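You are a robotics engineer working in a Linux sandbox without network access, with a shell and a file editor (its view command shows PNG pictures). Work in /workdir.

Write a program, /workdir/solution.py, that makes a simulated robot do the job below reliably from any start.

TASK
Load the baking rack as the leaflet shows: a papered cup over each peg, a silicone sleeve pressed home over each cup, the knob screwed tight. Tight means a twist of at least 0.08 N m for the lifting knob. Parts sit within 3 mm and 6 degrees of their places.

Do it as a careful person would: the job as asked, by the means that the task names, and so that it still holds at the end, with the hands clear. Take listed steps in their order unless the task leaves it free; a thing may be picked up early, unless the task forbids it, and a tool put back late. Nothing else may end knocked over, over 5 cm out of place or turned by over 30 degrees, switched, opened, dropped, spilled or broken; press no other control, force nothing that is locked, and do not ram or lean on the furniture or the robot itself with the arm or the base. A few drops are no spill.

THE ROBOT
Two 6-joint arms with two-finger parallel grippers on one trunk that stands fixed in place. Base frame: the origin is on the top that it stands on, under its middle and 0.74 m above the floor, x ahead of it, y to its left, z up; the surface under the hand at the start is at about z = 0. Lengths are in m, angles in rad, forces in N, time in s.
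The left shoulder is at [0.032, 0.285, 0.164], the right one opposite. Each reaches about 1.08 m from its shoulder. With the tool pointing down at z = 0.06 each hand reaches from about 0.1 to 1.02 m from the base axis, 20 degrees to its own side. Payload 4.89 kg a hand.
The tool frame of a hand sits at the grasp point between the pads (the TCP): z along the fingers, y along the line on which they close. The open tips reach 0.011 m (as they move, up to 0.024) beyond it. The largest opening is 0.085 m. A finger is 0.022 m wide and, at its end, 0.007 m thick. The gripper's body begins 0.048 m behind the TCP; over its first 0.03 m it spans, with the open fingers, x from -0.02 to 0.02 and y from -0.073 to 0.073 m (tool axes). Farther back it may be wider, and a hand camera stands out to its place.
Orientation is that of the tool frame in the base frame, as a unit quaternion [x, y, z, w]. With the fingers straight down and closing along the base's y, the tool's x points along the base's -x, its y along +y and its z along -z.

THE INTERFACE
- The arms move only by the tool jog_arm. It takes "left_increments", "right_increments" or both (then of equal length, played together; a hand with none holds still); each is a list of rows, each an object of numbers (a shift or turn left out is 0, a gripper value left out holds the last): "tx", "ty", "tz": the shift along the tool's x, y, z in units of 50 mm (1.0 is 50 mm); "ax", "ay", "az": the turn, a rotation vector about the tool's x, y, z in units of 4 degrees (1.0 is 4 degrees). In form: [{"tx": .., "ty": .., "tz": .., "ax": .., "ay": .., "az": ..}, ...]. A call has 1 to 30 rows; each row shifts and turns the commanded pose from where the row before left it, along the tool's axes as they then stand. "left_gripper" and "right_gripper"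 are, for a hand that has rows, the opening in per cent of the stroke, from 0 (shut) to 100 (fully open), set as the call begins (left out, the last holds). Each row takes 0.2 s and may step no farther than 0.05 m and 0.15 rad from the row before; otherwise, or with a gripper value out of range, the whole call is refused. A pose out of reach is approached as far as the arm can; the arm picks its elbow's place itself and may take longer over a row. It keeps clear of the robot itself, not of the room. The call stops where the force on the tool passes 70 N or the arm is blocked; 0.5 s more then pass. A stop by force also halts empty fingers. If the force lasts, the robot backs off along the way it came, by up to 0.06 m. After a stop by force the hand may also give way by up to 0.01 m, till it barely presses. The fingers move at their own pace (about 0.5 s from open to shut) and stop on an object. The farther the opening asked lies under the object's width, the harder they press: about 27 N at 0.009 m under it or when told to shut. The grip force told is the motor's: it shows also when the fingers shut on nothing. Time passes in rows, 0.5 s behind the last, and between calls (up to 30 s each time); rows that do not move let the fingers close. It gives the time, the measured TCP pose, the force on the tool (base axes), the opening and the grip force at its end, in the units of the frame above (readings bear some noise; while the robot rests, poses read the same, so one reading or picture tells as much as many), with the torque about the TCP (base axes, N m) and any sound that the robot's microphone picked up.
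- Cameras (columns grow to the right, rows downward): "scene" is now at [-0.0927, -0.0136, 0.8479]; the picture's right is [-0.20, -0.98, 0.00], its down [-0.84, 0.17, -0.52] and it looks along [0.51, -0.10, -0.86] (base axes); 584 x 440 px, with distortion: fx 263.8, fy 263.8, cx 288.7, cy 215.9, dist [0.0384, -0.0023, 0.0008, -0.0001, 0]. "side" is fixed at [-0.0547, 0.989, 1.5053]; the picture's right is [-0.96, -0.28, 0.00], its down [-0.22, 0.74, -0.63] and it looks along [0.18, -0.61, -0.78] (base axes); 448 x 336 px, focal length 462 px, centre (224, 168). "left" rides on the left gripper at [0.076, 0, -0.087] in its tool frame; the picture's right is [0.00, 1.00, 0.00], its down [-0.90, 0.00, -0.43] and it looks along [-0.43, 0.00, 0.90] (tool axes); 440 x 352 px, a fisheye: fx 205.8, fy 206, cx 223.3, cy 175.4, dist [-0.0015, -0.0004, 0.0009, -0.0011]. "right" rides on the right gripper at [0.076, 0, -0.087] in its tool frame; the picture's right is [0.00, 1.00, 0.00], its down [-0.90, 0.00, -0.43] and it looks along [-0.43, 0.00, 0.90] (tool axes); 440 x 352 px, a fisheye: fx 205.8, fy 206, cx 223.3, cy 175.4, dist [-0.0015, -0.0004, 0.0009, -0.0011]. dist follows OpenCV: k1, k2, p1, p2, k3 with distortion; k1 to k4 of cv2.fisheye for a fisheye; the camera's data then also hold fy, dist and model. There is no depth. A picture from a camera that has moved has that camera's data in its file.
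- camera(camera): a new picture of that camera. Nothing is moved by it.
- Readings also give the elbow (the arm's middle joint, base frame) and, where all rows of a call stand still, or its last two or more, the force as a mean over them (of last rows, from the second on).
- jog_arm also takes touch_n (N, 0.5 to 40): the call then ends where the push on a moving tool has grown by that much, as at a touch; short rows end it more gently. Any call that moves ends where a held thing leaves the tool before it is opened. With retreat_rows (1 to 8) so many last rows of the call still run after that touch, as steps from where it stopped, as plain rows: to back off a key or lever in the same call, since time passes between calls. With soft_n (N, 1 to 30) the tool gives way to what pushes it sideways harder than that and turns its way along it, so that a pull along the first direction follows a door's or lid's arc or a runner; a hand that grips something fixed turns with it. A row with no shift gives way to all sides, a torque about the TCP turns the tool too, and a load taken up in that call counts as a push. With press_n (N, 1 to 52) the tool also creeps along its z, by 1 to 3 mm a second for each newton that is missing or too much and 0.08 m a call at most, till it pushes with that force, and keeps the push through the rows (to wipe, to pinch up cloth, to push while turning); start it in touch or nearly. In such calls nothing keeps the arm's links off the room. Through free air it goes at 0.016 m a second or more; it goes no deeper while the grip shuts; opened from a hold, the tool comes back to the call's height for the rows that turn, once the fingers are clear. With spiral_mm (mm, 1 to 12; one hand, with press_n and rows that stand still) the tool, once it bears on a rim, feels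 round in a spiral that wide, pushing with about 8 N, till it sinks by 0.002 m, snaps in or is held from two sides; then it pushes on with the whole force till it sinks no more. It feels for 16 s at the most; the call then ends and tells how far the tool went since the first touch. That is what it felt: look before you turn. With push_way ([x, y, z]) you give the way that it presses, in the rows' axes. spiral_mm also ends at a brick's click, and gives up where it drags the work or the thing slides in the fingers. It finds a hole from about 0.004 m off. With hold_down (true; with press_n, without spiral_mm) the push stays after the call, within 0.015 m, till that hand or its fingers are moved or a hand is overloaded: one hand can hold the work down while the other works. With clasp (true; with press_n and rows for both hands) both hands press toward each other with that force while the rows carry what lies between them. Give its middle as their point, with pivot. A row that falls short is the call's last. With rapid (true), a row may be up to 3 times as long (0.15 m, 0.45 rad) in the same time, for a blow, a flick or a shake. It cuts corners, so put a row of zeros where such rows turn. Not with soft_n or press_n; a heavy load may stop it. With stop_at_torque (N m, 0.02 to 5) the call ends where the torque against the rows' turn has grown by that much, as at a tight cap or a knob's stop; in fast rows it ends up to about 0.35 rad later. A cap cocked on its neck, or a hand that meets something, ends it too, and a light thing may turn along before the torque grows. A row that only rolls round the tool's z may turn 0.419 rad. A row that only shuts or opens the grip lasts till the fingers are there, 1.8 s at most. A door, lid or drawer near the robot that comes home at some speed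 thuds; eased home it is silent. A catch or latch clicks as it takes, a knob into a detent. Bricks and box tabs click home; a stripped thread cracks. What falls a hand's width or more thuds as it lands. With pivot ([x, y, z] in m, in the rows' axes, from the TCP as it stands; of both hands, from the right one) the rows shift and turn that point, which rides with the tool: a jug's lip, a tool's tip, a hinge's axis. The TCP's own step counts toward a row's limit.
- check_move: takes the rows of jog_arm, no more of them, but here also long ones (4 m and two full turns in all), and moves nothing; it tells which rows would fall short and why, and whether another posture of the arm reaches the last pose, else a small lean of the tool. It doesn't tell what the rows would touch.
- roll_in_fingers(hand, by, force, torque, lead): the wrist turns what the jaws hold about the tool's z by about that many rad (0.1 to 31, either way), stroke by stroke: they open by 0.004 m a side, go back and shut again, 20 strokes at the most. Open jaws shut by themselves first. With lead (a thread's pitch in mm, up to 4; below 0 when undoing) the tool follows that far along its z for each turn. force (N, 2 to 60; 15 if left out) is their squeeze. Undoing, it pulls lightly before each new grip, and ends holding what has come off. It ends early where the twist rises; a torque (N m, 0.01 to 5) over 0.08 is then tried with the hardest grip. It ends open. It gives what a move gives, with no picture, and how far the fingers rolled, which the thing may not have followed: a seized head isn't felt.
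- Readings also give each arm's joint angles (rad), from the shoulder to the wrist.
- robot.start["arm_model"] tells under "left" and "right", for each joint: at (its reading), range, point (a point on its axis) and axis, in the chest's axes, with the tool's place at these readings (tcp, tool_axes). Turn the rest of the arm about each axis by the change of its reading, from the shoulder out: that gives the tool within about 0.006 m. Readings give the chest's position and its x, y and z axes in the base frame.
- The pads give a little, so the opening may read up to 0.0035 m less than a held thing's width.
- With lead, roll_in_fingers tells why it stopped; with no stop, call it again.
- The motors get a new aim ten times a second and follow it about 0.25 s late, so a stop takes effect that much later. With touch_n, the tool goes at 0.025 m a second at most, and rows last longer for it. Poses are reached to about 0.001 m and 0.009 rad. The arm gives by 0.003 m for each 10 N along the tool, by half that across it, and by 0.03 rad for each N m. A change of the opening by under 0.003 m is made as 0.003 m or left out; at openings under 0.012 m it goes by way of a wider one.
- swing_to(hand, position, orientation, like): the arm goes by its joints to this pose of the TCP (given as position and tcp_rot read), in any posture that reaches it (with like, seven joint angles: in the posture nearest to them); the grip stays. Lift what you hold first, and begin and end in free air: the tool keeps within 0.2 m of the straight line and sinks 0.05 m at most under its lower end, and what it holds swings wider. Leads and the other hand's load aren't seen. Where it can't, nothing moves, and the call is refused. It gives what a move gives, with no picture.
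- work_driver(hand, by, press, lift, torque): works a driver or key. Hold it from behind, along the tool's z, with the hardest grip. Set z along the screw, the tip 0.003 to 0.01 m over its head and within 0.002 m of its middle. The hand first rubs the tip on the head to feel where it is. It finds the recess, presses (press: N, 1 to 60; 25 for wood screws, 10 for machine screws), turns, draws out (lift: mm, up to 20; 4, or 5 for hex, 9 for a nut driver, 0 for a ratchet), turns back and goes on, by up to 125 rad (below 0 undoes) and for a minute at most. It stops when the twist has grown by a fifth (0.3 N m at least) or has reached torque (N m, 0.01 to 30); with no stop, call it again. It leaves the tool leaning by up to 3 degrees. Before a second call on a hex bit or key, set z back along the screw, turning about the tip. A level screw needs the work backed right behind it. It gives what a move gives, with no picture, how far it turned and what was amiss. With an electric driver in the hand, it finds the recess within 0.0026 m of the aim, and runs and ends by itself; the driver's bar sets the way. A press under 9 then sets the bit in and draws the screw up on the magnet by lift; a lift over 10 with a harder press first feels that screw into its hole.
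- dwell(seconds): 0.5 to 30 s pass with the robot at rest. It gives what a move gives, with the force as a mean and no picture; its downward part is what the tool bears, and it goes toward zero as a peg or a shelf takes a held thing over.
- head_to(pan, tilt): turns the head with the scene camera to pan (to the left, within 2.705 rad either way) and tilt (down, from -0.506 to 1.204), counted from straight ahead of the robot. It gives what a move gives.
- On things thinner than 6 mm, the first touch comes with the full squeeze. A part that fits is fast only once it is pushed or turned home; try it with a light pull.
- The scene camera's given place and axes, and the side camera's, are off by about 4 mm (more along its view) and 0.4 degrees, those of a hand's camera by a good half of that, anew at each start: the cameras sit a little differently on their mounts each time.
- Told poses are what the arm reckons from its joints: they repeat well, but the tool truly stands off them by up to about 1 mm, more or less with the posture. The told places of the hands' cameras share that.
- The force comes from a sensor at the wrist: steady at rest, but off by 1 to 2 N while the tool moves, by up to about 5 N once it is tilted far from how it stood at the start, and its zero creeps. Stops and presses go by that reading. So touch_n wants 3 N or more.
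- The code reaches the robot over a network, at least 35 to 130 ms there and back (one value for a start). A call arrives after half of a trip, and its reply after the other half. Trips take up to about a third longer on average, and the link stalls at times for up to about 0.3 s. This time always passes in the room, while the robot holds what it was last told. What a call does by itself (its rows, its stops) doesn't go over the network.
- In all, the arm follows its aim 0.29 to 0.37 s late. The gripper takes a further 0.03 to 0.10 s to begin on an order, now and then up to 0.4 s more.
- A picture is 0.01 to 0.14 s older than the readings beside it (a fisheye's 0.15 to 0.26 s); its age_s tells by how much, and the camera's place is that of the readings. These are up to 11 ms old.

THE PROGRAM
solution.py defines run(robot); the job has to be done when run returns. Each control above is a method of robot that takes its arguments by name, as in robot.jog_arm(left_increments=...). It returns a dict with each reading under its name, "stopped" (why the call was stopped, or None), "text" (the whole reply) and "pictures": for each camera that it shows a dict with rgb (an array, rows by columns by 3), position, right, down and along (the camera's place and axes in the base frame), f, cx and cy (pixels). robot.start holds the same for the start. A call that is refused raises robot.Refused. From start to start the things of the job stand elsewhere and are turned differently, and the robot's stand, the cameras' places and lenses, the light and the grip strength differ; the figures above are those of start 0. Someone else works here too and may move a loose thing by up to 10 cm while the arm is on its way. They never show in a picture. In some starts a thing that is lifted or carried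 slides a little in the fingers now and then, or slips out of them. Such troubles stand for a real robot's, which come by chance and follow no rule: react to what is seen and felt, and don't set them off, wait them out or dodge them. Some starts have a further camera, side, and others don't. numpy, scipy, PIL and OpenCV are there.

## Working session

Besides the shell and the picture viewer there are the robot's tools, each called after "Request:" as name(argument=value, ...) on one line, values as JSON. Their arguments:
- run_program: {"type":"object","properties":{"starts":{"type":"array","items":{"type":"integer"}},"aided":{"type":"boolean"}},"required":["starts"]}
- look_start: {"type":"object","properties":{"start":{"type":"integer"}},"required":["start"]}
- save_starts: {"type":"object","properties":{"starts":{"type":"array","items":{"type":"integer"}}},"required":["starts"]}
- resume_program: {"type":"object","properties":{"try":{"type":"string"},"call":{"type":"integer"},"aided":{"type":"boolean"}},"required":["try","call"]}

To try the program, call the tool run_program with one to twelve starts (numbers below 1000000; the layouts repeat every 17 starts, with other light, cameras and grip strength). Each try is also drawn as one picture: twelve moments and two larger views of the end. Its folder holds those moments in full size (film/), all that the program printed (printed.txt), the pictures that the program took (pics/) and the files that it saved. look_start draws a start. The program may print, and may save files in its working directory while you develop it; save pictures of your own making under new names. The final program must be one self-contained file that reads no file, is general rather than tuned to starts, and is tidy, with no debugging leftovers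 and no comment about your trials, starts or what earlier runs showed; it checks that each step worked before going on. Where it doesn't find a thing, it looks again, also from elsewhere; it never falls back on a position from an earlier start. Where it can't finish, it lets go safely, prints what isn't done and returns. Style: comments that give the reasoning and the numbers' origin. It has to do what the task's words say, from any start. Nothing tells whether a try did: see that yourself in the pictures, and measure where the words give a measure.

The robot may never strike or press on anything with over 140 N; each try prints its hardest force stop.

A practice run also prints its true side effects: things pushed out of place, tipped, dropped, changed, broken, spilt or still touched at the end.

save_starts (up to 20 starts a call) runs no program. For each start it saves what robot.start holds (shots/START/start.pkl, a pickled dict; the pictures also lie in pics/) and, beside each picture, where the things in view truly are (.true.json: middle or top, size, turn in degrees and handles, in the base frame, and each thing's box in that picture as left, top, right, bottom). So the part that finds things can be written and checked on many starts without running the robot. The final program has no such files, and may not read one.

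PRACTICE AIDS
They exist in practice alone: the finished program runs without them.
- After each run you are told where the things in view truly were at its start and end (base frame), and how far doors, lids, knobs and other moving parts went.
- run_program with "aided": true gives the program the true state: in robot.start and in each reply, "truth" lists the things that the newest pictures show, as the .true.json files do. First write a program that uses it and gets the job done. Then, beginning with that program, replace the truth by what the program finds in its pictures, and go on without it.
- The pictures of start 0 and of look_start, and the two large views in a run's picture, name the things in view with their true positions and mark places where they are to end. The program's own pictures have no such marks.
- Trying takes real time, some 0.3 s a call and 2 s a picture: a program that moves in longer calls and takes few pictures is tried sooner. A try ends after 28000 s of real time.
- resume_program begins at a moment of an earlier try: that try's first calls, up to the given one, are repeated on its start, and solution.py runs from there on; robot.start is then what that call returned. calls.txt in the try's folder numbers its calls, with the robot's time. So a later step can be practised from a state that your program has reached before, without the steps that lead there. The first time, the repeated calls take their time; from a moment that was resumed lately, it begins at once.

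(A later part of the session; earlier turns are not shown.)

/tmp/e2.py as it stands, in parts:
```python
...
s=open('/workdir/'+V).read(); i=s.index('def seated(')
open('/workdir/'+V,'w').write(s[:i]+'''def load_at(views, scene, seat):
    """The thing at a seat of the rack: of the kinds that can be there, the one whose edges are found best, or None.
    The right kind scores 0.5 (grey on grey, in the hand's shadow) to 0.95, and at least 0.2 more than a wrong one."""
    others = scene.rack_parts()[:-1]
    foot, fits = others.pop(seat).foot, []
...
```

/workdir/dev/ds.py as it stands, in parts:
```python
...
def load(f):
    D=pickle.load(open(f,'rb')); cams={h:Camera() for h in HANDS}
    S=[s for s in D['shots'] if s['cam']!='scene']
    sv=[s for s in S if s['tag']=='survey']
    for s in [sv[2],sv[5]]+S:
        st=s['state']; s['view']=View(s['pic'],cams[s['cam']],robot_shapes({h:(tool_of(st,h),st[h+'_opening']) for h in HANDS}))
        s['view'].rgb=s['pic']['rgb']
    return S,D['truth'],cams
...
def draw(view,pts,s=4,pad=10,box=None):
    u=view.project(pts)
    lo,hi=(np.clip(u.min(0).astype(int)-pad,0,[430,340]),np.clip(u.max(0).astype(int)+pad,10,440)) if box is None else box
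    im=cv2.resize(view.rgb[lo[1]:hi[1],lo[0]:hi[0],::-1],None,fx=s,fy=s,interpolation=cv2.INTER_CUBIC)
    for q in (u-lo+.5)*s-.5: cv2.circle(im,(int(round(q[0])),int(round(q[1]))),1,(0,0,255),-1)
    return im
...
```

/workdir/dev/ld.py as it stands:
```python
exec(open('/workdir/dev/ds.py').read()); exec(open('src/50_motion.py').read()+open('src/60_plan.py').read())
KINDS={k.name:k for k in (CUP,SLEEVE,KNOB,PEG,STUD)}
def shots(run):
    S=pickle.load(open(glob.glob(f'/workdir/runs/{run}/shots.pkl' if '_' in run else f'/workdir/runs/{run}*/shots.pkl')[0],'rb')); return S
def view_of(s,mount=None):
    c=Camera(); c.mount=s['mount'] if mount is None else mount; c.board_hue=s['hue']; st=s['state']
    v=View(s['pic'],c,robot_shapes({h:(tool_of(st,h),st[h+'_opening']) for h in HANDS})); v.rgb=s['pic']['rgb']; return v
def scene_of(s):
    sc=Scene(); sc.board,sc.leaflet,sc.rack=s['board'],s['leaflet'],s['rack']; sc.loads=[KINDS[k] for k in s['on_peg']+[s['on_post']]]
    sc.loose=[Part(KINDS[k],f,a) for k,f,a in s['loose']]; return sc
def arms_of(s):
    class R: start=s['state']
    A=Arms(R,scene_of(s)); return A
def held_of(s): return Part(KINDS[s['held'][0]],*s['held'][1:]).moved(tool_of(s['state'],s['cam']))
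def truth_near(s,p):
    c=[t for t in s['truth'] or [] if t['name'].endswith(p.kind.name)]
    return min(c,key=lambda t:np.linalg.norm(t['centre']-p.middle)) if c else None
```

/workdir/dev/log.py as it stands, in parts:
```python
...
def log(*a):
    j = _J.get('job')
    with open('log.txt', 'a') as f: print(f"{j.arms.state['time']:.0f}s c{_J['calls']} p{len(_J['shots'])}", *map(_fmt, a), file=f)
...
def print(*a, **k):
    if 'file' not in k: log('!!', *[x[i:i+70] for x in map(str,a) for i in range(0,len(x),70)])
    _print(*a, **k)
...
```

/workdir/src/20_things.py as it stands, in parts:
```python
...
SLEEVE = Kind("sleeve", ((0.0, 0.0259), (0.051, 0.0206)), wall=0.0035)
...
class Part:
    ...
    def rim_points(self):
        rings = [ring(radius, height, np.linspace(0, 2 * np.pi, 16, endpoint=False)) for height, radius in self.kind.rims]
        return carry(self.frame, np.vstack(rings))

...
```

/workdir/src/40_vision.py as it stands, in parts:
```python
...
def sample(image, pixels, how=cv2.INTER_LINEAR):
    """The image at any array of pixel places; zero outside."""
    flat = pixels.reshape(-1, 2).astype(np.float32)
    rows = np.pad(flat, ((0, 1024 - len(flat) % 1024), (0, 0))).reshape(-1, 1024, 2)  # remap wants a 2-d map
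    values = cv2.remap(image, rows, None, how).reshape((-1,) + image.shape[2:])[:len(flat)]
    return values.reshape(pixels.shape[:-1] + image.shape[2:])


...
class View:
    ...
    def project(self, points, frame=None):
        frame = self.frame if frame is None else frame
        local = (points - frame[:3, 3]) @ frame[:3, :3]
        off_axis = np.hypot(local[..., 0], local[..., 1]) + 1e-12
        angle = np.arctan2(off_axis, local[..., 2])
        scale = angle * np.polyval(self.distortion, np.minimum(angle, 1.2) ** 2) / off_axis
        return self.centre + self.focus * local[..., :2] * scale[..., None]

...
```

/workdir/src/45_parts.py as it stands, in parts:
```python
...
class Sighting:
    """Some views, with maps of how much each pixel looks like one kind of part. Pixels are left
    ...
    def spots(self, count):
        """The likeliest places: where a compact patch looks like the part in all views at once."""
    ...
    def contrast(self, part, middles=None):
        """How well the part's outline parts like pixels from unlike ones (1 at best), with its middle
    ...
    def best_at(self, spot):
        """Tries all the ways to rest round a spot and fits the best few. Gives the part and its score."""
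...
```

Request:
save_starts(starts=[240,241,242,243,244,245,246,247,248,249,250,251,252,253,254,255,256,257,258,259])

```text
shots/240: start.pkl, pics/000_scene.true.json, pics/000_right.true.json, pics/000_left.true.json, pics/000_side.true.json
shots/241: start.pkl, pics/000_scene.true.json, pics/000_right.true.json, pics/000_left.true.json, pics/000_side.true.json
shots/242: start.pkl, pics/000_scene.true.json, pics/000_right.true.json, pics/000_left.true.json, pics/000_side.true.json
shots/243: start.pkl, pics/000_scene.true.json, pics/000_right.true.json, pics/000_left.true.json, pics/000_side.true.json
shots/244: start.pkl, pics/000_scene.true.json, pics/000_right.true.json, pics/000_left.true.json, pics/000_side.true.json
shots/245: start.pkl, pics/000_scene.true.json, pics/000_right.true.json, pics/000_left.true.json, pics/000_side.true.json
shots/246: start.pkl, pics/000_scene.true.json, pics/000_right.true.json, pics/000_left.true.json, pics/000_side.true.json
shots/247: start.pkl, pics/000_scene.true.json, pics/000_right.true.json, pics/000_left.true.json, pics/000_side.true.json
shots/248: start.pkl, pics/000_scene.true.json, pics/000_right.true.json, pics/000_left.true.json, pics/000_side.true.json
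shots/249: start.pkl, pics/000_scene.true.json, pics/000_right.true.json, pics/000_left.true.json, pics/000_side.true.json
shots/250: start.pkl, pics/000_scene.true.json, pics/000_right.true.json, pics/000_left.true.json, pics/000_side.true.json
shots/251: start.pkl, pics/000_scene.true.json, pics/000_right.true.json, pics/000_left.true.json, pics/000_side.true.json
shots/252: start.pkl, pics/000_scene.true.json, pics/000_right.true.json, pics/000_left.true.json, pics/000_side.true.json
shots/253: start.pkl, pics/000_scene.true.json, pics/000_right.true.json, pics/000_left.true.json, pics/000_side.true.json
shots/254: start.pkl, pics/000_scene.true.json, pics/000_right.true.json, pics/000_left.true.json, pics/000_side.true.json
shots/255: start.pkl, pics/000_scene.true.json, pics/000_right.true.json, pics/000_left.true.json, pics/000_side.true.json
shots/256: start.pkl, pics/000_scene.true.json, pics/000_right.true.json, pics/000_left.true.json, pics/000_side.true.json
shots/257: start.pkl, pics/000_scene.true.json, pics/000_right.true.json, pics/000_left.true.json, pics/000_side.true.json
shots/258: start.pkl, pics/000_scene.true.json, pics/000_right.true.json, pics/000_left.true.json, pics/000_side.true.json
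shots/259: start.pkl, pics/000_scene.true.json, pics/000_right.true.json, pics/000_left.true.json, pics/000_side.true.json
```

Request:
save_starts(starts=[260,261,262,263,264,265,266,267,268,269,270,271,272,273,274,275,276,277,278,279])

```text
shots/260: start.pkl, pics/000_scene.true.json, pics/000_right.true.json, pics/000_left.true.json, pics/000_side.true.json
shots/261: start.pkl, pics/000_scene.true.json, pics/000_right.true.json, pics/000_left.true.json, pics/000_side.true.json
shots/262: start.pkl, pics/000_scene.true.json, pics/000_right.true.json, pics/000_left.true.json, pics/000_side.true.json
shots/263: start.pkl, pics/000_scene.true.json, pics/000_right.true.json, pics/000_left.true.json, pics/000_side.true.json
shots/264: start.pkl, pics/000_scene.true.json, pics/000_right.true.json, pics/000_left.true.json, pics/000_side.true.json
shots/265: start.pkl, pics/000_scene.true.json, pics/000_right.true.json, pics/000_left.true.json, pics/000_side.true.json
shots/266: start.pkl, pics/000_scene.true.json, pics/000_right.true.json, pics/000_left.true.json, pics/000_side.true.json
shots/267: start.pkl, pics/000_scene.true.json, pics/000_right.true.json, pics/000_left.true.json, pics/000_side.true.json
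shots/268: start.pkl, pics/000_scene.true.json, pics/000_right.true.json, pics/000_left.true.json, pics/000_side.true.json
shots/269: start.pkl, pics/000_scene.true.json, pics/000_right.true.json, pics/000_left.true.json, pics/000_side.true.json
shots/270: start.pkl, pics/000_scene.true.json, pics/000_right.true.json, pics/000_left.true.json, pics/000_side.true.json
shots/271: start.pkl, pics/000_scene.true.json, pics/000_right.true.json, pics/000_left.true.json, pics/000_side.true.json
shots/272: start.pkl, pics/000_scene.true.json, pics/000_right.true.json, pics/000_left.true.json, pics/000_side.true.json
shots/273: start.pkl, pics/000_scene.true.json, pics/000_right.true.json, pics/000_left.true.json, pics/000_side.true.json
shots/274: start.pkl, pics/000_scene.true.json, pics/000_right.true.json, pics/000_left.true.json, pics/000_side.true.json
shots/275: start.pkl, pics/000_scene.true.json, pics/000_right.true.json, pics/000_left.true.json, pics/000_side.true.json
shots/276: start.pkl, pics/000_scene.true.json, pics/000_right.true.json, pics/000_left.true.json, pics/000_side.true.json
shots/277: start.pkl, pics/000_scene.true.json, pics/000_right.true.json, pics/000_left.true.json, pics/000_side.true.json
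shots/278: start.pkl, pics/000_scene.true.json, pics/000_right.true.json, pics/000_left.true.json, pics/000_side.true.json
shots/279: start.pkl, pics/000_scene.true.json, pics/000_right.true.json, pics/000_left.true.json, pics/000_side.true.json
```

Request:
save_starts(starts=[280,281,282,283,284,285,286,287,288,289,290,291,292,293,294,295,296,297,298,299])

```text
shots/280: start.pkl, pics/000_scene.true.json, pics/000_right.true.json, pics/000_left.true.json, pics/000_side.true.json
shots/281: start.pkl, pics/000_scene.true.json, pics/000_right.true.json, pics/000_left.true.json, pics/000_side.true.json
shots/282: start.pkl, pics/000_scene.true.json, pics/000_right.true.json, pics/000_left.true.json, pics/000_side.true.json
shots/283: start.pkl, pics/000_scene.true.json, pics/000_right.true.json, pics/000_left.true.json, pics/000_side.true.json
shots/284: start.pkl, pics/000_scene.true.json, pics/000_right.true.json, pics/000_left.true.json, pics/000_side.true.json
shots/285: start.pkl, pics/000_scene.true.json, pics/000_right.true.json, pics/000_left.true.json, pics/000_side.true.json
shots/286: start.pkl, pics/000_scene.true.json, pics/000_right.true.json, pics/000_left.true.json, pics/000_side.true.json
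shots/287: start.pkl, pics/000_scene.true.json, pics/000_right.true.json, pics/000_left.true.json, pics/000_side.true.json
shots/288: start.pkl, pics/000_scene.true.json, pics/000_right.true.json, pics/000_left.true.json, pics/000_side.true.json
shots/289: start.pkl, pics/000_scene.true.json, pics/000_right.true.json, pics/000_left.true.json, pics/000_side.true.json
shots/290: start.pkl, pics/000_scene.true.json, pics/000_right.true.json, pics/000_left.true.json, pics/000_side.true.json
shots/291: start.pkl, pics/000_scene.true.json, pics/000_right.true.json, pics/000_left.true.json, pics/000_side.true.json
shots/292: start.pkl, pics/000_scene.true.json, pics/000_right.true.json, pics/000_left.true.json, pics/000_side.true.json
shots/293: start.pkl, pics/000_scene.true.json, pics/000_right.true.json, pics/000_left.true.json, pics/000_side.true.json
shots/294: start.pkl, pics/000_scene.true.json, pics/000_right.true.json, pics/000_left.true.json, pics/000_side.true.json
shots/295: start.pkl, pics/000_scene.true.json, pics/000_right.true.json, pics/000_left.true.json, pics/000_side.true.json
shots/296: start.pkl, pics/000_scene.true.json, pics/000_right.true.json, pics/000_left.true.json, pics/000_side.true.json
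shots/297: start.pkl, pics/000_scene.true.json, pics/000_right.true.json, pics/000_left.true.json, pics/000_side.true.json
shots/298: start.pkl, pics/000_scene.true.json, pics/000_right.true.json, pics/000_left.true.json, pics/000_side.true.json
shots/299: start.pkl, pics/000_scene.true.json, pics/000_right.true.json, pics/000_left.true.json, pics/000_side.true.json
```

Request:
save_starts(starts=[300,301,302,303,304,305,306,307,308,309,310,311,312,313,314,315,316,317,318,319])

```text
shots/300: start.pkl, pics/000_scene.true.json, pics/000_right.true.json, pics/000_left.true.json, pics/000_side.true.json
shots/301: start.pkl, pics/000_scene.true.json, pics/000_right.true.json, pics/000_left.true.json, pics/000_side.true.json
shots/302: start.pkl, pics/000_scene.true.json, pics/000_right.true.json, pics/000_left.true.json, pics/000_side.true.json
shots/303: start.pkl, pics/000_scene.true.json, pics/000_right.true.json, pics/000_left.true.json, pics/000_side.true.json
shots/304: start.pkl, pics/000_scene.true.json, pics/000_right.true.json, pics/000_left.true.json, pics/000_side.true.json
shots/305: start.pkl, pics/000_scene.true.json, pics/000_right.true.json, pics/000_left.true.json, pics/000_side.true.json
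shots/306: start.pkl, pics/000_scene.true.json, pics/000_right.true.json, pics/000_left.true.json, pics/000_side.true.json
shots/307: start.pkl, pics/000_scene.true.json, pics/000_right.true.json, pics/000_left.true.json, pics/000_side.true.json
shots/308: start.pkl, pics/000_scene.true.json, pics/000_right.true.json, pics/000_left.true.json, pics/000_side.true.json
shots/309: start.pkl, pics/000_scene.true.json, pics/000_right.true.json, pics/000_left.true.json, pics/000_side.true.json
shots/310: start.pkl, pics/000_scene.true.json, pics/000_right.true.json, pics/000_left.true.json, pics/000_side.true.json
shots/311: start.pkl, pics/000_scene.true.json, pics/000_right.true.json, pics/000_left.true.json, pics/000_side.true.json
shots/312: start.pkl, pics/000_scene.true.json, pics/000_right.true.json, pics/000_left.true.json, pics/000_side.true.json
shots/313: start.pkl, pics/000_scene.true.json, pics/000_right.true.json, pics/000_left.true.json, pics/000_side.true.json
shots/314: start.pkl, pics/000_scene.true.json, pics/000_right.true.json, pics/000_left.true.json, pics/000_side.true.json
shots/315: start.pkl, pics/000_scene.true.json, pics/000_right.true.json, pics/000_left.true.json, pics/000_side.true.json
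shots/316: start.pkl, pics/000_scene.true.json, pics/000_right.true.json, pics/000_left.true.json, pics/000_side.true.json
shots/317: start.pkl, pics/000_scene.true.json, pics/000_right.true.json, pics/000_left.true.json, pics/000_side.true.json
shots/318: start.pkl, pics/000_scene.true.json, pics/000_right.true.json, pics/000_left.true.json, pics/000_side.true.json
shots/319: start.pkl, pics/000_scene.true.json, pics/000_right.true.json, pics/000_left.true.json, pics/000_side.true.json
```

```bash
cd /workdir && cat > dev/expo.py <<'EOF'
import pickle,glob,numpy as np,os,cv2,sys
R=[]
for f in sorted(glob.glob('/workdir/shots/*/start.pkl'),key=lambda f:int(f.split('/')[-2])):
    n=int(f.split('/')[-2]); s=pickle.load(open(f,'rb'))
    for c in ('left','right'):
        im=s['pictures'][c]['rgb']; h,w=im.shape[:2]; m=im[h//8:h//2,w//4:3*w//4].astype(float)
        g=im[...,1].astype(np.float32); hi=g-cv2.GaussianBlur(g,(0,0),1)
        R.append((n,c,np.median(m[...,1]),(m.max(-1)>=250).mean(),np.median(im[320:345,190:250,1]),1.48*np.median(np.abs(hi[h//8:h//2,w//4:3*w//4])),np.percentile(np.abs(hi[200:300,90:350]),99)/np.median(m[...,1]),np.log(np.median(m[...,0])/np.median(m[...,2])),s[c+'_position']))
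print(len(R)//2,'starts')
for k,name in ((2,'median'),(3,'clipped'),(4,'gripper'),(5,'noise'),(6,'sharp'),(7,'hue')):
    S=sorted(R,key=lambda r:r[k]); f=lambda r:f"{r[0]}{r[1][0]}:{r[k]:.3g}"
    print(name,'low',*map(f,S[:5]),'| mid %.3g'%S[len(S)//2][k],'| high',*map(f,S[-9:]))
EOF
python dev/expo.py
```

```text
137 starts
median low 55r:101 252r:105 13r:106 271r:106 313l:107 | mid 148 | high 235l:190 297l:190 239l:193 306l:193 264r:196 5l:203 307l:205 267l:243 55l:255
clipped low 1l:0 1r:0 2l:0 3r:0 5r:0 | mid 0 | high 235l:0.147 290l:0.152 5l:0.164 264r:0.19 275r:0.199 247r:0.22 307l:0.274 267l:0.789 55l:0.896
gripper low 271r:17 13l:19 241l:19 252l:19 282l:19 | mid 27 | high 302r:38 303r:38 311r:38 205r:39 227r:39 235r:39 267l:44 264r:46 55l:67
noise low 237r:0.787 55l:0.794 257r:0.828 210r:0.91 251r:0.92 | mid 1.53 | high 239l:2.78 210l:2.86 228l:2.95 227l:2.95 244l:2.96 240l:3.05 10l:3.07 312l:3.19 261l:3.28
sharp low 283l:0.0547 234l:0.0555 3l:0.0599 257r:0.06 251r:0.0607 | mid 0.138 | high 310l:0.263 5l:0.265 6l:0.269 290l:0.271 209l:0.272 7l:0.278 315l:0.298 313l:0.306 203l:0.312
hue low 288l:-0.0193 313l:0.0272 55l:0.0482 232l:0.0544 16l:0.073 | mid 0.397 | high 295r:0.56 272r:0.561 282r:0.566 292r:0.569 266r:0.577 269r:0.578 281r:0.578 271r:0.643 263l:0.657
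```

```bash
cd /workdir && python - <<'EOF'
import pickle,numpy as np,cv2
ims=[]
for n,c in ((267,'left'),(307,'left'),(247,'right'),(275,'right'),(264,'right'),(290,'left'),(283,'left'),(261,'left')):
    s=pickle.load(open(f'shots/{n}/start.pkl','rb')); im=s['pictures'][c]['rgb'][...,::-1].copy(); cv2.putText(im,f'{n}{c[0]}',(180,340),0,.7,(0,255,255),2); ims.append(im)
cv2.imwrite('v/e2.png',np.vstack([np.hstack(ims[:4]),np.hstack(ims[4:])]))
EOF
```

```text
(no output)
```

View /workdir/v/e2.png

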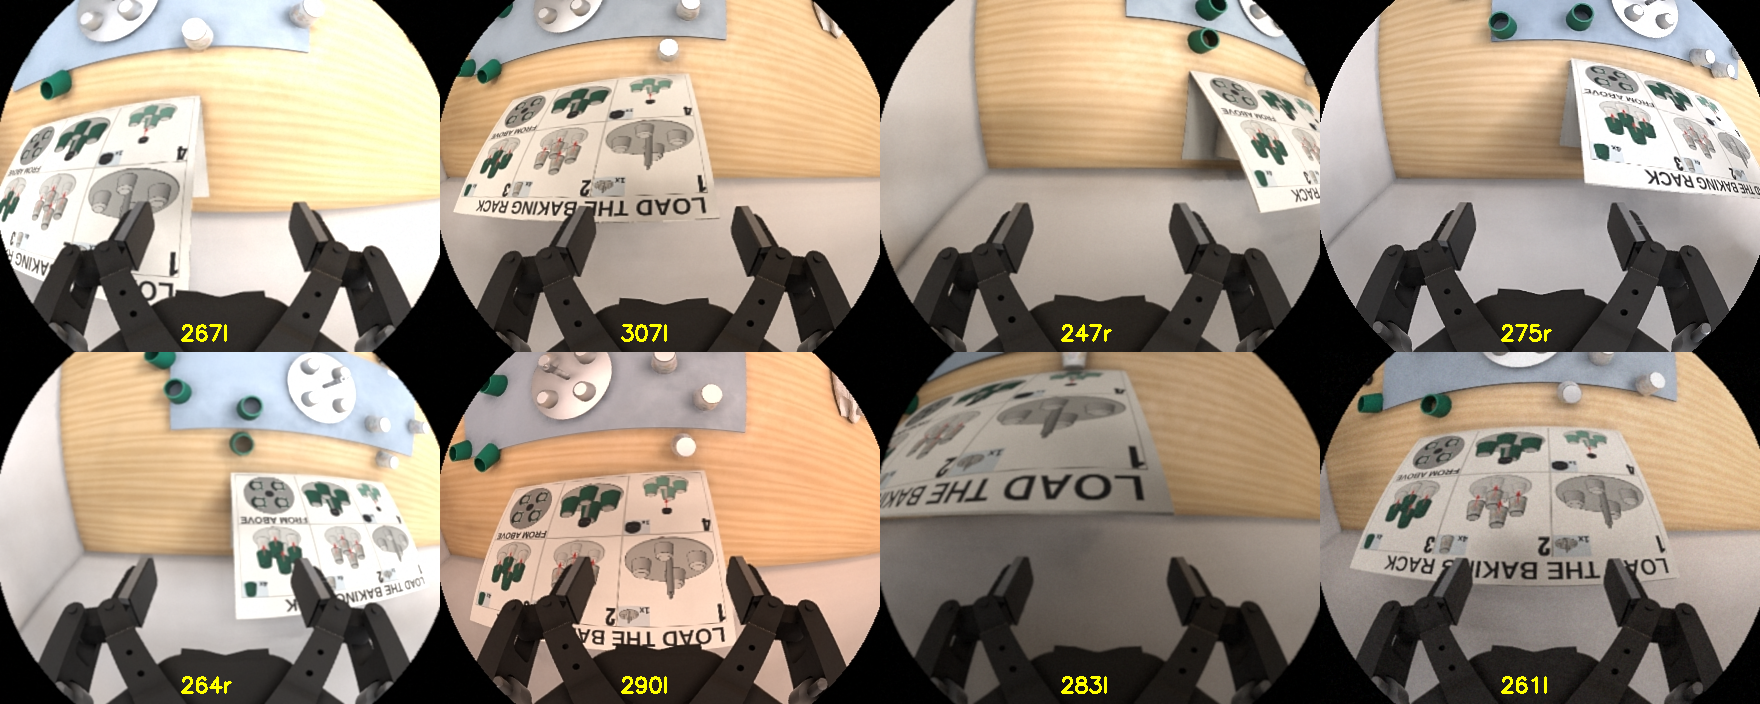

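Request:
run_program(starts=[267,307,247,275,264,290,283,261,263,235], aided=true)

```text
start 267: the program ran to its end; ended at 650 s after 365 calls; force stops 0; side effects: none; picture: runs/025_start267/film.png
truly, at the start (base frame, m): papered shot cup middle [0.409, 0.248, 0.039], turned -132.0 degrees; papered shot cup middle [0.258, 0.421, 0.039], turned 153.0 degrees; papered shot cup middle [0.244, 0.339, 0.039], turned -68.0 degrees; papered shot cup middle [0.36, 0.415, 0.039], turned -47.0 degrees; silicone sleeve middle [0.333, -0.16, 0.037], turned -152.0 degrees; silicone sleeve middle [0.451, -0.035, 0.031], turned 120.0 degrees; silicone sleeve middle [0.231, -0.054, 0.037], turned -36.0 degrees; silicone sleeve middle [0.235, -0.205, 0.037], turned 106.0 degrees; lifting knob middle [0.306, -0.249, 0.011], turned -76.0 degrees; baking rack leaflet middle [0.615, 0.045, 0.133], turned -87.0 degrees; baking rack middle [0.31, 0.1, 0.061], turned -90.0 degrees; baking work board middle [0.31, 0.1, 0.006], turned -90.0 degrees
truly, at the end (base frame, m): papered shot cup middle [0.348, 0.137, 0.048], turned -70.0 degrees; papered shot cup middle [0.271, 0.063, 0.048], turned 45.0 degrees; papered shot cup middle [0.271, 0.137, 0.048], turned 97.0 degrees; papered shot cup middle [0.347, 0.062, 0.048], turned -121.0 degrees; silicone sleeve middle [0.347, 0.062, 0.046], turned -123.0 degrees; silicone sleeve middle [0.348, 0.137, 0.046], turned -172.0 degrees; silicone sleeve middle [0.271, 0.063, 0.046], turned -53.0 degrees; silicone sleeve middle [0.271, 0.137, 0.046], turned -173.0 degrees; lifting knob middle [0.31, 0.1, 0.112], turned 45.0 degrees; baking rack leaflet middle [0.615, 0.045, 0.133], turned -87.0 degrees
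Mishap: no loose cup is within reach.
Mishap: the fingers shut to 0 mm on the sleeve.
The rack is loaded.

start 307: the program ran to its end; ended at 604 s after 333 calls; force stops 0; side effects: none; picture: runs/025_start307/film.png
truly, at the start (base frame, m): papered shot cup middle [0.3, 0.227, 0.039], turned 119.0 degrees; papered shot cup middle [0.457, 0.262, 0.028], turned -97.0 degrees; papered shot cup middle [0.368, 0.3, 0.039], turned -157.0 degrees; papered shot cup middle [0.241, 0.312, 0.039], turned -160.0 degrees; silicone sleeve middle [0.438, -0.172, 0.033], turned 145.0 degrees; silicone sleeve middle [0.181, -0.24, 0.033], turned -147.0 degrees; silicone sleeve middle [0.4, -0.276, 0.037], turned 129.0 degrees; silicone sleeve middle [0.274, -0.135, 0.037], turned -114.0 degrees; lifting knob middle [0.173, -0.147, 0.011], turned -61.0 degrees; baking rack leaflet middle [0.61, 0.099, 0.133], turned -87.0 degrees; baking rack middle [0.31, 0.05, 0.061], turned -90.0 degrees
truly, at the end (base frame, m): papered shot cup middle [0.272, 0.087, 0.048], turned 91.0 degrees; papered shot cup middle [0.348, 0.089, 0.048], turned -53.0 degrees; papered shot cup middle [0.273, 0.012, 0.048], turned 173.0 degrees; papered shot cup middle [0.349, 0.012, 0.048], turned -174.0 degrees; silicone sleeve middle [0.348, 0.089, 0.046], turned -169.0 degrees; silicone sleeve middle [0.272, 0.087, 0.046], turned -134.0 degrees; silicone sleeve middle [0.349, 0.012, 0.046], turned 70.0 degrees; silicone sleeve middle [0.273, 0.012, 0.046], turned -158.0 degrees; lifting knob middle [0.31, 0.05, 0.112], turned -134.0 degrees; baking rack leaflet middle [0.61, 0.099, 0.133], turned -87.0 degrees
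The rack is loaded.

start 247: the program ran to its end; ended at 767 s after 430 calls; force stops 0; side effects: none; picture: runs/025_start247/film.png
truly, at the start (base frame, m): papered shot cup middle [0.155, 0.199, 0.019], turned -100.0 degrees; papered shot cup middle [0.454, 0.203, 0.028], turned 79.0 degrees; papered shot cup middle [0.334, 0.317, 0.039], turned -22.0 degrees; papered shot cup middle [0.37, 0.145, 0.039], turned 127.0 degrees; silicone sleeve middle [0.382, -0.165, 0.037], turned 85.0 degrees; silicone sleeve middle [0.344, -0.309, 0.037], turned -37.0 degrees; silicone sleeve middle [0.257, -0.349, 0.032], turned -29.0 degrees; silicone sleeve middle [0.458, -0.179, 0.026], turned 178.0 degrees; lifting knob middle [0.15, -0.109, 0.011], turned -106.0 degrees; baking rack leaflet middle [0.617, 0.011, 0.133], turned -89.0 degrees; baking rack middle [0.31, 0.0, 0.061], turned -90.0 degrees; baking work board middle [0.31, 0.0, 0.006], turned -90.0 degrees
truly, at the end (base frame, m): papered shot cup middle [0.274, -0.038, 0.048], turned -131.0 degrees; papered shot cup middle [0.274, 0.038, 0.048], turned 35.0 degrees; papered shot cup middle [0.35, -0.037, 0.048], turned -68.0 degrees; papered shot cup middle [0.349, 0.037, 0.048], turned -158.0 degrees; silicone sleeve middle [0.35, -0.037, 0.046], turned 15.0 degrees; silicone sleeve middle [0.349, 0.037, 0.046], turned 1.0 degrees; silicone sleeve middle [0.274, 0.038, 0.046], turned 57.0 degrees; silicone sleeve middle [0.274, -0.038, 0.046], turned -64.0 degrees; lifting knob middle [0.311, 0.001, 0.112], turned -18.0 degrees; baking rack leaflet middle [0.617, 0.011, 0.133], turned -89.0 degrees
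Mishap: the left hand ended 24 mm from its goal (None).
The rack is loaded.

start 275: the program ran to its end; ended at 664 s after 377 calls; force stops 0; side effects: none; picture: runs/025_start275/film.png
truly, at the start (base frame, m): papered shot cup middle [0.358, 0.246, 0.039], turned -111.0 degrees; papered shot cup middle [0.294, 0.414, 0.039], turned -51.0 degrees; papered shot cup middle [0.102, 0.275, 0.019], turned 92.0 degrees; papered shot cup middle [0.371, 0.327, 0.039], turned 170.0 degrees; silicone sleeve middle [0.346, -0.202, 0.037], turned -5.0 degrees; silicone sleeve middle [0.235, -0.275, 0.026], turned 90.0 degrees; silicone sleeve middle [0.328, -0.052, 0.037], turned 114.0 degrees; silicone sleeve middle [0.168, -0.041, 0.037], turned -167.0 degrees; lifting knob middle [0.214, -0.19, 0.022], turned 79.0 degrees; baking rack leaflet middle [0.531, 0.132, 0.133], turned -96.0 degrees
truly, at the end (base frame, m): papered shot cup middle [0.297, 0.139, 0.048], turned 174.0 degrees; papered shot cup middle [0.299, 0.063, 0.048], turned -112.0 degrees; papered shot cup middle [0.221, 0.063, 0.048], turned 40.0 degrees; papered shot cup middle [0.221, 0.138, 0.048], turned -130.0 degrees; silicone sleeve middle [0.297, 0.139, 0.046], turned 20.0 degrees; silicone sleeve middle [0.221, 0.138, 0.046], turned 113.0 degrees; silicone sleeve middle [0.299, 0.063, 0.046], turned -154.0 degrees; silicone sleeve middle [0.221, 0.063, 0.046], turned -100.0 degrees; lifting knob middle [0.26, 0.1, 0.112], turned -38.0 degrees; baking rack leaflet middle [0.531, 0.132, 0.133], turned -96.0 degrees
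Mishap: the cup is not where it was seen.
The rack is loaded.

start 264: the program ran to its end; ended at 689 s after 388 calls; force stops 0; side effects: none; picture: runs/025_start264/film.png
truly, at the start (base frame, m): papered shot cup middle [0.155, 0.198, 0.019], turned -100.0 degrees; papered shot cup middle [0.454, 0.203, 0.028], turned 79.0 degrees; papered shot cup middle [0.334, 0.317, 0.039], turned -22.0 degrees; papered shot cup middle [0.37, 0.145, 0.039], turned 127.0 degrees; silicone sleeve middle [0.382, -0.165, 0.037], turned 85.0 degrees; silicone sleeve middle [0.344, -0.309, 0.037], turned -37.0 degrees; silicone sleeve middle [0.257, -0.349, 0.032], turned -29.0 degrees; silicone sleeve middle [0.458, -0.179, 0.026], turned 178.0 degrees; lifting knob middle [0.15, -0.109, 0.011], turned -106.0 degrees; baking rack leaflet middle [0.617, 0.01, 0.133], turned -89.0 degrees; baking rack middle [0.31, 0.0, 0.061], turned -90.0 degrees
truly, at the end (base frame, m): papered shot cup middle [0.273, -0.037, 0.048], turned -128.0 degrees; papered shot cup middle [0.273, 0.04, 0.048], turned 34.0 degrees; papered shot cup middle [0.348, -0.037, 0.048], turned -69.0 degrees; papered shot cup middle [0.349, 0.038, 0.048], turned -159.0 degrees; silicone sleeve middle [0.348, -0.037, 0.046], turned 21.0 degrees; silicone sleeve middle [0.349, 0.038, 0.046], turned -12.0 degrees; silicone sleeve middle [0.273, 0.04, 0.046], turned 9.0 degrees; silicone sleeve middle [0.273, -0.037, 0.046], turned -55.0 degrees; lifting knob middle [0.31, 0.001, 0.112], turned -9.0 degrees; baking rack leaflet middle [0.617, 0.01, 0.133], turned -89.0 degrees
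The rack is loaded.

start 290: the program ran to its end; ended at 572 s after 330 calls; force stops 0; side effects: none; picture: runs/025_start290/film.png
truly, at the start (base frame, m): papered shot cup middle [0.3, 0.227, 0.039], turned 119.0 degrees; papered shot cup middle [0.457, 0.262, 0.028], turned -97.0 degrees; papered shot cup middle [0.368, 0.3, 0.039], turned -157.0 degrees; papered shot cup middle [0.241, 0.312, 0.039], turned -160.0 degrees; silicone sleeve middle [0.438, -0.172, 0.033], turned 145.0 degrees; silicone sleeve middle [0.181, -0.24, 0.033], turned -147.0 degrees; silicone sleeve middle [0.4, -0.276, 0.037], turned 129.0 degrees; silicone sleeve middle [0.274, -0.135, 0.037], turned -114.0 degrees; lifting knob middle [0.173, -0.147, 0.011], turned -61.0 degrees; baking rack leaflet middle [0.61, 0.099, 0.133], turned -87.0 degrees; baking rack middle [0.31, 0.05, 0.061], turned -90.0 degrees; baking work board middle [0.31, 0.05, 0.006], turned -90.0 degrees
truly, at the end (base frame, m): papered shot cup middle [0.273, 0.088, 0.048], turned 90.0 degrees; papered shot cup middle [0.348, 0.09, 0.048], turned -52.0 degrees; papered shot cup middle [0.272, 0.013, 0.048], turned 173.0 degrees; papered shot cup middle [0.348, 0.013, 0.048], turned -175.0 degrees; silicone sleeve middle [0.348, 0.09, 0.046], turned -176.0 degrees; silicone sleeve middle [0.273, 0.088, 0.046], turned -108.0 degrees; silicone sleeve middle [0.348, 0.013, 0.046], turned 75.0 degrees; silicone sleeve middle [0.272, 0.013, 0.046], turned -177.0 degrees; lifting knob middle [0.31, 0.051, 0.112], turned -134.0 degrees; baking rack leaflet middle [0.61, 0.099, 0.133], turned -87.0 degrees
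The rack is loaded.

start 283: the program ran to its end; ended at 777 s after 439 calls; force stops 0; side effects: none; picture: runs/025_start283/film.png
truly, at the start (base frame, m): papered shot cup middle [0.405, 0.105, 0.019], turned -86.0 degrees; papered shot cup middle [0.146, 0.186, 0.039], turned 36.0 degrees; papered shot cup middle [0.352, 0.263, 0.039], turned -161.0 degrees; papered shot cup middle [0.271, 0.272, 0.039], turned -175.0 degrees; silicone sleeve middle [0.408, -0.282, 0.026], turned -84.0 degrees; silicone sleeve middle [0.31, -0.198, 0.037], turned 62.0 degrees; silicone sleeve middle [0.27, -0.288, 0.037], turned 100.0 degrees; silicone sleeve middle [0.173, -0.325, 0.037], turned 46.0 degrees; lifting knob middle [0.152, -0.205, 0.022], turned -63.0 degrees; baking rack leaflet middle [0.527, -0.024, 0.133], turned -91.0 degrees; baking rack middle [0.26, -0.05, 0.061], turned -90.0 degrees
truly, at the end (base frame, m): papered shot cup middle [0.22, -0.086, 0.048], turned -35.0 degrees; papered shot cup middle [0.222, -0.01, 0.048], turned 51.0 degrees; papered shot cup middle [0.296, -0.087, 0.048], turned 93.0 degrees; papered shot cup middle [0.297, -0.012, 0.048], turned -148.0 degrees; silicone sleeve middle [0.297, -0.012, 0.046], turned -148.0 degrees; silicone sleeve middle [0.296, -0.087, 0.046], turned 155.0 degrees; silicone sleeve middle [0.222, -0.01, 0.046], turned 131.0 degrees; silicone sleeve middle [0.22, -0.086, 0.046], turned 75.0 degrees; lifting knob middle [0.259, -0.05, 0.112], turned 92.0 degrees; baking rack leaflet middle [0.527, -0.024, 0.133], turned -91.0 degrees
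Mishap: the cup is not where it was seen.
The rack is loaded.

start 261: the program ran to its end; ended at 710 s after 406 calls; force stops 0; side effects: none; picture: runs/025_start261/film.png
truly, at the start (base frame, m): papered shot cup middle [0.109, 0.188, 0.019], turned -77.0 degrees; papered shot cup middle [0.357, 0.246, 0.039], turned -55.0 degrees; papered shot cup middle [0.401, 0.09, 0.032], turned -144.0 degrees; papered shot cup middle [0.31, 0.149, 0.039], turned -97.0 degrees; silicone sleeve middle [0.127, -0.23, 0.032], turned -18.0 degrees; silicone sleeve middle [0.402, -0.17, 0.026], turned -154.0 degrees; silicone sleeve middle [0.235, -0.195, 0.037], turned -148.0 degrees; silicone sleeve middle [0.35, -0.357, 0.031], turned -97.0 degrees; lifting knob middle [0.273, -0.392, 0.011], turned -150.0 degrees; baking rack leaflet middle [0.561, -0.015, 0.133], turned -90.0 degrees; baking rack middle [0.26, 0.0, 0.061], turned -90.0 degrees; baking work board middle [0.26, 0.0, 0.006], turned -90.0 degrees
truly, at the end (base frame, m): papered shot cup middle [0.22, -0.038, 0.048], turned 121.0 degrees; papered shot cup middle [0.221, 0.037, 0.048], turned -176.0 degrees; papered shot cup middle [0.296, -0.04, 0.048], turned 167.0 degrees; papered shot cup middle [0.297, 0.036, 0.048], turned -21.0 degrees; silicone sleeve middle [0.221, 0.037, 0.046], turned 24.0 degrees; silicone sleeve middle [0.296, -0.04, 0.046], turned 131.0 degrees; silicone sleeve middle [0.22, -0.038, 0.046], turned -151.0 degrees; silicone sleeve middle [0.297, 0.036, 0.046], turned -130.0 degrees; lifting knob middle [0.259, -0.001, 0.112], turned 37.0 degrees; baking rack leaflet middle [0.561, -0.015, 0.133], turned -90.0 degrees
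Mishap: the fingers shut to 0 mm on the sleeve.
The rack is loaded.

start 263: the program ran to its end; ended at 650 s after 355 calls; force stops 0; side effects: none; picture: runs/025_start263/film.png
truly, at the start (base frame, m): papered shot cup middle [0.199, 0.257, 0.039], turned -112.0 degrees; papered shot cup middle [0.405, 0.271, 0.028], turned 123.0 degrees; papered shot cup middle [0.343, 0.348, 0.039], turned 145.0 degrees; papered shot cup middle [0.34, 0.428, 0.039], turned -6.0 degrees; silicone sleeve middle [0.189, -0.083, 0.037], turned 96.0 degrees; silicone sleeve middle [0.257, -0.296, 0.026], turned 93.0 degrees; silicone sleeve middle [0.221, -0.216, 0.037], turned 53.0 degrees; silicone sleeve middle [0.392, -0.112, 0.032], turned 129.0 degrees; lifting knob middle [0.34, -0.25, 0.011], turned -64.0 degrees; baking rack leaflet middle [0.564, 0.085, 0.133], turned -86.0 degrees; baking rack middle [0.26, 0.1, 0.061], turned -90.0 degrees
truly, at the end (base frame, m): papered shot cup middle [0.224, 0.138, 0.048], turned 144.0 degrees; papered shot cup middle [0.3, 0.136, 0.048], turned 168.0 degrees; papered shot cup middle [0.298, 0.06, 0.048], turned 130.0 degrees; papered shot cup middle [0.222, 0.062, 0.048], turned -172.0 degrees; silicone sleeve middle [0.222, 0.062, 0.046], turned 113.0 degrees; silicone sleeve middle [0.224, 0.138, 0.046], turned 139.0 degrees; silicone sleeve middle [0.298, 0.06, 0.046], turned 124.0 degrees; silicone sleeve middle [0.3, 0.136, 0.046], turned 178.0 degrees; lifting knob middle [0.261, 0.099, 0.112], turned -120.0 degrees; baking rack leaflet middle [0.564, 0.085, 0.133], turned -86.0 degrees
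Mishap: the fingers shut to 0 mm on the cup.
The rack is loaded.

start 235: the program ran to its end; ended at 696 s after 383 calls; force stops 0; side effects: none; picture: runs/025_start235/film.png
truly, at the start (base frame, m): papered shot cup middle [0.391, 0.313, 0.039], turned -104.0 degrees; papered shot cup middle [0.158, 0.208, 0.019], turned 97.0 degrees; papered shot cup middle [0.29, 0.191, 0.039], turned -53.0 degrees; papered shot cup middle [0.281, 0.328, 0.039], turned -162.0 degrees; silicone sleeve middle [0.174, -0.258, 0.032], turned -144.0 degrees; silicone sleeve middle [0.45, -0.222, 0.031], turned -176.0 degrees; silicone sleeve middle [0.309, -0.175, 0.037], turned -31.0 degrees; silicone sleeve middle [0.446, -0.129, 0.032], turned -78.0 degrees; lifting knob middle [0.27, -0.315, 0.022], turned -155.0 degrees; baking rack leaflet middle [0.603, -0.022, 0.133], turned -90.0 degrees; baking rack middle [0.31, 0.0, 0.061], turned -90.0 degrees
truly, at the end (base frame, m): papered shot cup middle [0.349, 0.037, 0.048], turned -58.0 degrees; papered shot cup middle [0.349, -0.038, 0.048], turned 14.0 degrees; papered shot cup middle [0.273, 0.039, 0.048], turned -69.0 degrees; papered shot cup middle [0.273, -0.039, 0.048], turned 139.0 degrees; silicone sleeve middle [0.273, 0.039, 0.046], turned -130.0 degrees; silicone sleeve middle [0.349, 0.037, 0.046], turned -122.0 degrees; silicone sleeve middle [0.273, -0.039, 0.046], turned 5.0 degrees; silicone sleeve middle [0.349, -0.038, 0.046], turned -101.0 degrees; lifting knob middle [0.31, 0.0, 0.112], turned 40.0 degrees; baking rack leaflet middle [0.603, -0.022, 0.133], turned -90.0 degrees
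Mishap: the sleeve is not where it was seen.
The rack is loaded.
```

```bash
cd /workdir && for s in 51 61; do grep -E "parts|Mishap" runs/018_start$s/log.txt | cut -c1-330; done; grep -B9 -A3 "cup stuck" runs/018_start74/log.txt | cut -c1-200; for s in 51 68 85; do grep -E "grip .* knob" runs/018_start$s/log.txt | cut -c1-100; done
```

```text
45s c33 p10 parts [<cup [207, 290, 39] 0d> <cup [174, 188, 33] 15d> <knob [232, -345, 15] 19d> <cup [338, 242, 39] 0d> <sleeve [240, -150, 37] 0d> <sleeve [447, -268, 32] 17d> <cup [351, 322, 39] 0d> <sleeve [453, -87, 25] 0d>]
347s c214 p44 !! Mishap: no loose sleeve is to be seen.
375s c236 p51 parts [<knob [232, -345, 15] 19d>]
402s c252 p56 parts [<knob [232, -345, 15] 17d> <sleeve [330, -357, 26] 0d>]
45s c33 p10 parts [<knob [248, -116, 22] 0d> <sleeve [171, -199, 32] 15d> <cup [359, -77, 39] 0d> <cup [170, 231, 32] 14d> <cup [411, 216, 39] 0d> <sleeve [457, -134, 26] 0d> <cup [381, 304, 39] 0d> <sleeve [386, -319, 26] 0d>]
354s c223 p44 !! Mishap: no loose sleeve is to be seen.
381s c245 p51 parts [<knob [249, -116, 22] 0d>]
409s c261 p56 parts [<knob [248, -116, 22] 0d> <sleeve [258, -306, 26] 0d>]
161s c94 p22 confirm <cup [299, -38, 49] 1d>
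173s c100 p24 close <cup [110, 189, 19] 96d> 0.6027 [0.4114] [0.8846]
173s c100 p24 plan left 45 2
179s c103 p24 grip left cup 45 0.0396 None
191s c108 p25 held 0.7678 [0.0023 -0.0002 0.0079] 7.276 <cup [222, -38, 100] 0d>
191s c108 p25 fit_rack 0.7907 [0.2605 -0.0008]
195s c110 p25 lower 0.0162 True [-0.2 -0.4 -0.6]
200s c114 p26 held 1 [0 -0.0001 -0.0023] 2.748 <cup [177, -118, 75] 7d>
206s c117 p26 lower 0.0017 True [-0.4 0.9 1.6]
208s c119 p26 !! Mishap: the cup stuck 16 mm over its seat.
226s c132 p30 fit_rack 0.8005 [0.2602 0.0004]
239s c141 p33 fit_rack 0.6568 [0.2608 0.0012]
239s c141 p33 load_at 0 [0.1536 0.7715 0.2764]
494s c299 p65 grip left knob 0 0.0316 None
544s c323 p67 grip left knob 0 0.0316 None
433s c251 p50 grip left knob 0 0.0316 None
479s c272 p52 grip left knob 0 0.0316 None
596s c375 p81 grip left knob 0 0.0318 stopped in row 9 (left hand): the force on the tool changed by
637s c396 p83 grip left knob 0 0.0307 None
```

```bash
cd /workdir && grep -E "parts|Mishap" runs/025_start267/log.txt | cut -c1-330; grep -B4 "from its goal" runs/025_start247/log.txt | cut -c1-230; cat > dev/t29.py <<'EOF'
exec(open('/workdir/dev/ld.py').read())
import re
for run in ('025_start267','025_start261','025_start263','025_start275','025_start283','025_start235'):
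    S=shots(run); L=open(f'runs/{run}/log.txt').read().splitlines()
    for i,l in enumerate(L):
        if 'shut to 0' in l or 'not where it was' in l:
            p=int(re.search(r' p(\d+)',l)[1]); kind='cup' if 'cup' in l else 'sleeve'
            def T(s): return {tuple(np.round(np.array(t['centre'][:2])*100).astype(int).tolist()) for t in s['truth'] if t['name'].endswith(kind)}
            before=set().union(*map(T,S[:10])); print(run,l[-45:],'new places: last look',T(S[p-1])-before,'after',set().union(*map(T,S[p:p+4]))-before)
ims=[]
for run,at in (('018_start51',[.33,-.357,.026]),('018_start61',[.258,-.307,.026])):
    S=shots(run); sc=scene_of(S[10]); vs=[view_of(s,[t for t in S[10:] if t['cam']==s['cam']][0]['mount']) for s in S[1:10]]
    si=Sighting(vs,sc,SLEEVE); print(np.round(si.spots(8)[:,:2],3).tolist()); p,score=si.best_at(np.array(at)); print(p.middle,np.degrees(p.tilt),score,si.contrast(p))
    row=[]
    for v in vs:
        u=v.project(np.array(at))
        if sample(v.free,u)>0: row.append(cv2.resize(draw(v,p.rim_points(),s=4,pad=20),(200,200)))
    ims.append(np.hstack((row+[np.zeros((200,200,3),np.uint8)]*7)[:7]))
cv2.imwrite('v/m.png',np.vstack(ims))
EOF
python dev/t29.py
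```

```text
50s c33 p10 parts [<sleeve [450, -35, 32] 14d> <sleeve [332, -161, 37] 0d> <sleeve [233, -205, 37] 0d> <sleeve [230, -54, 37] 0d> <cup [244, 339, 39] 0d> <cup [408, 248, 38] 0d> <knob [305, -250, 11] 0d> <cup [359, 414, 38] 0d> <cup [630, -158, 35] 161d>]
170s c94 p22 !! Mishap: no loose cup is within reach.
200s c116 p29 parts [<sleeve [450, -35, 31] 16d> <sleeve [332, -161, 37] 0d> <sleeve [234, -205, 37] 0d> <sleeve [230, -54, 37] 0d> <knob [305, -250, 11] 0d> <cup [257, 422, 39] 0d>]
316s c179 p40 !! Mishap: the fingers shut to 0 mm on the sleeve.
348s c201 p47 parts [<sleeve [364, -67, 37] 0d> <sleeve [451, -35, 32] 15d> <sleeve [234, -205, 37] 0d> <knob [305, -250, 11] 0d>]
194s c110 p25 lower 0.0018 True [-0.5 -0.2 -0.2]
206s c118 p27 close <cup [232, 146, 31] 95d> 0.7649 [0.4642] [0.7627]
206s c118 p27 plan left 45 2
210s c120 p27 short left [-0.6352 -0.0011 -0.7724 -0.0062 1 0.0037 0.7723 0.0071 -0.6352 0.1971 0.146 0.0563] [0.2157 0.1459 0.0411] 0.0624
212s c122 p27 !! Mishap: the left hand ended 24 mm from its goal (None).
025_start267 shap: the fingers shut to 0 mm on the sleeve. new places: last look {(27, 6)} after {(36, -7), (27, 6)}
025_start261 shap: the fingers shut to 0 mm on the sleeve. new places: last look {(30, -4), (22, 4), (22, -4)} after {(22, -4), (30, -4), (22, 4), (36, -41)}
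025_start263  Mishap: the fingers shut to 0 mm on the cup. new places: last look {(30, 14), (22, 14)} after {(30, 14), (27, 35), (22, 14)}
025_start275  !! Mishap: the cup is not where it was seen. new places: last look {(23, 27), (30, 14), (30, 6), (22, 14)} after {(23, 27), (30, 14), (30, 6), (22, 14)}
025_start283  !! Mishap: the cup is not where it was seen. new places: last look {(34, 9), (30, -9), (22, -1), (30, -1)} after {(34, 9), (30, -9), (30, -1), (22, -1)}
025_start235  Mishap: the sleeve is not where it was seen. new places: last look {(26, -23)} after {(26, -23)}
[[0.24, -0.145], [0.44, -0.265], [0.445, -0.085], [0.325, -0.345]]
[ 0.3309 -0.3576  0.0255] 0.0 0.5494788289070129 (array([0.5024], dtype=float32), array([4.], dtype=float32))
[[0.455, -0.13], [0.175, -0.195], [0.375, -0.31], [0.26, -0.315]]
[ 0.2584 -0.3055  0.0258] 10.68864926362065 0.46090919560964266 (array([0.4523], dtype=float32), array([5.3912], dtype=float32))
```

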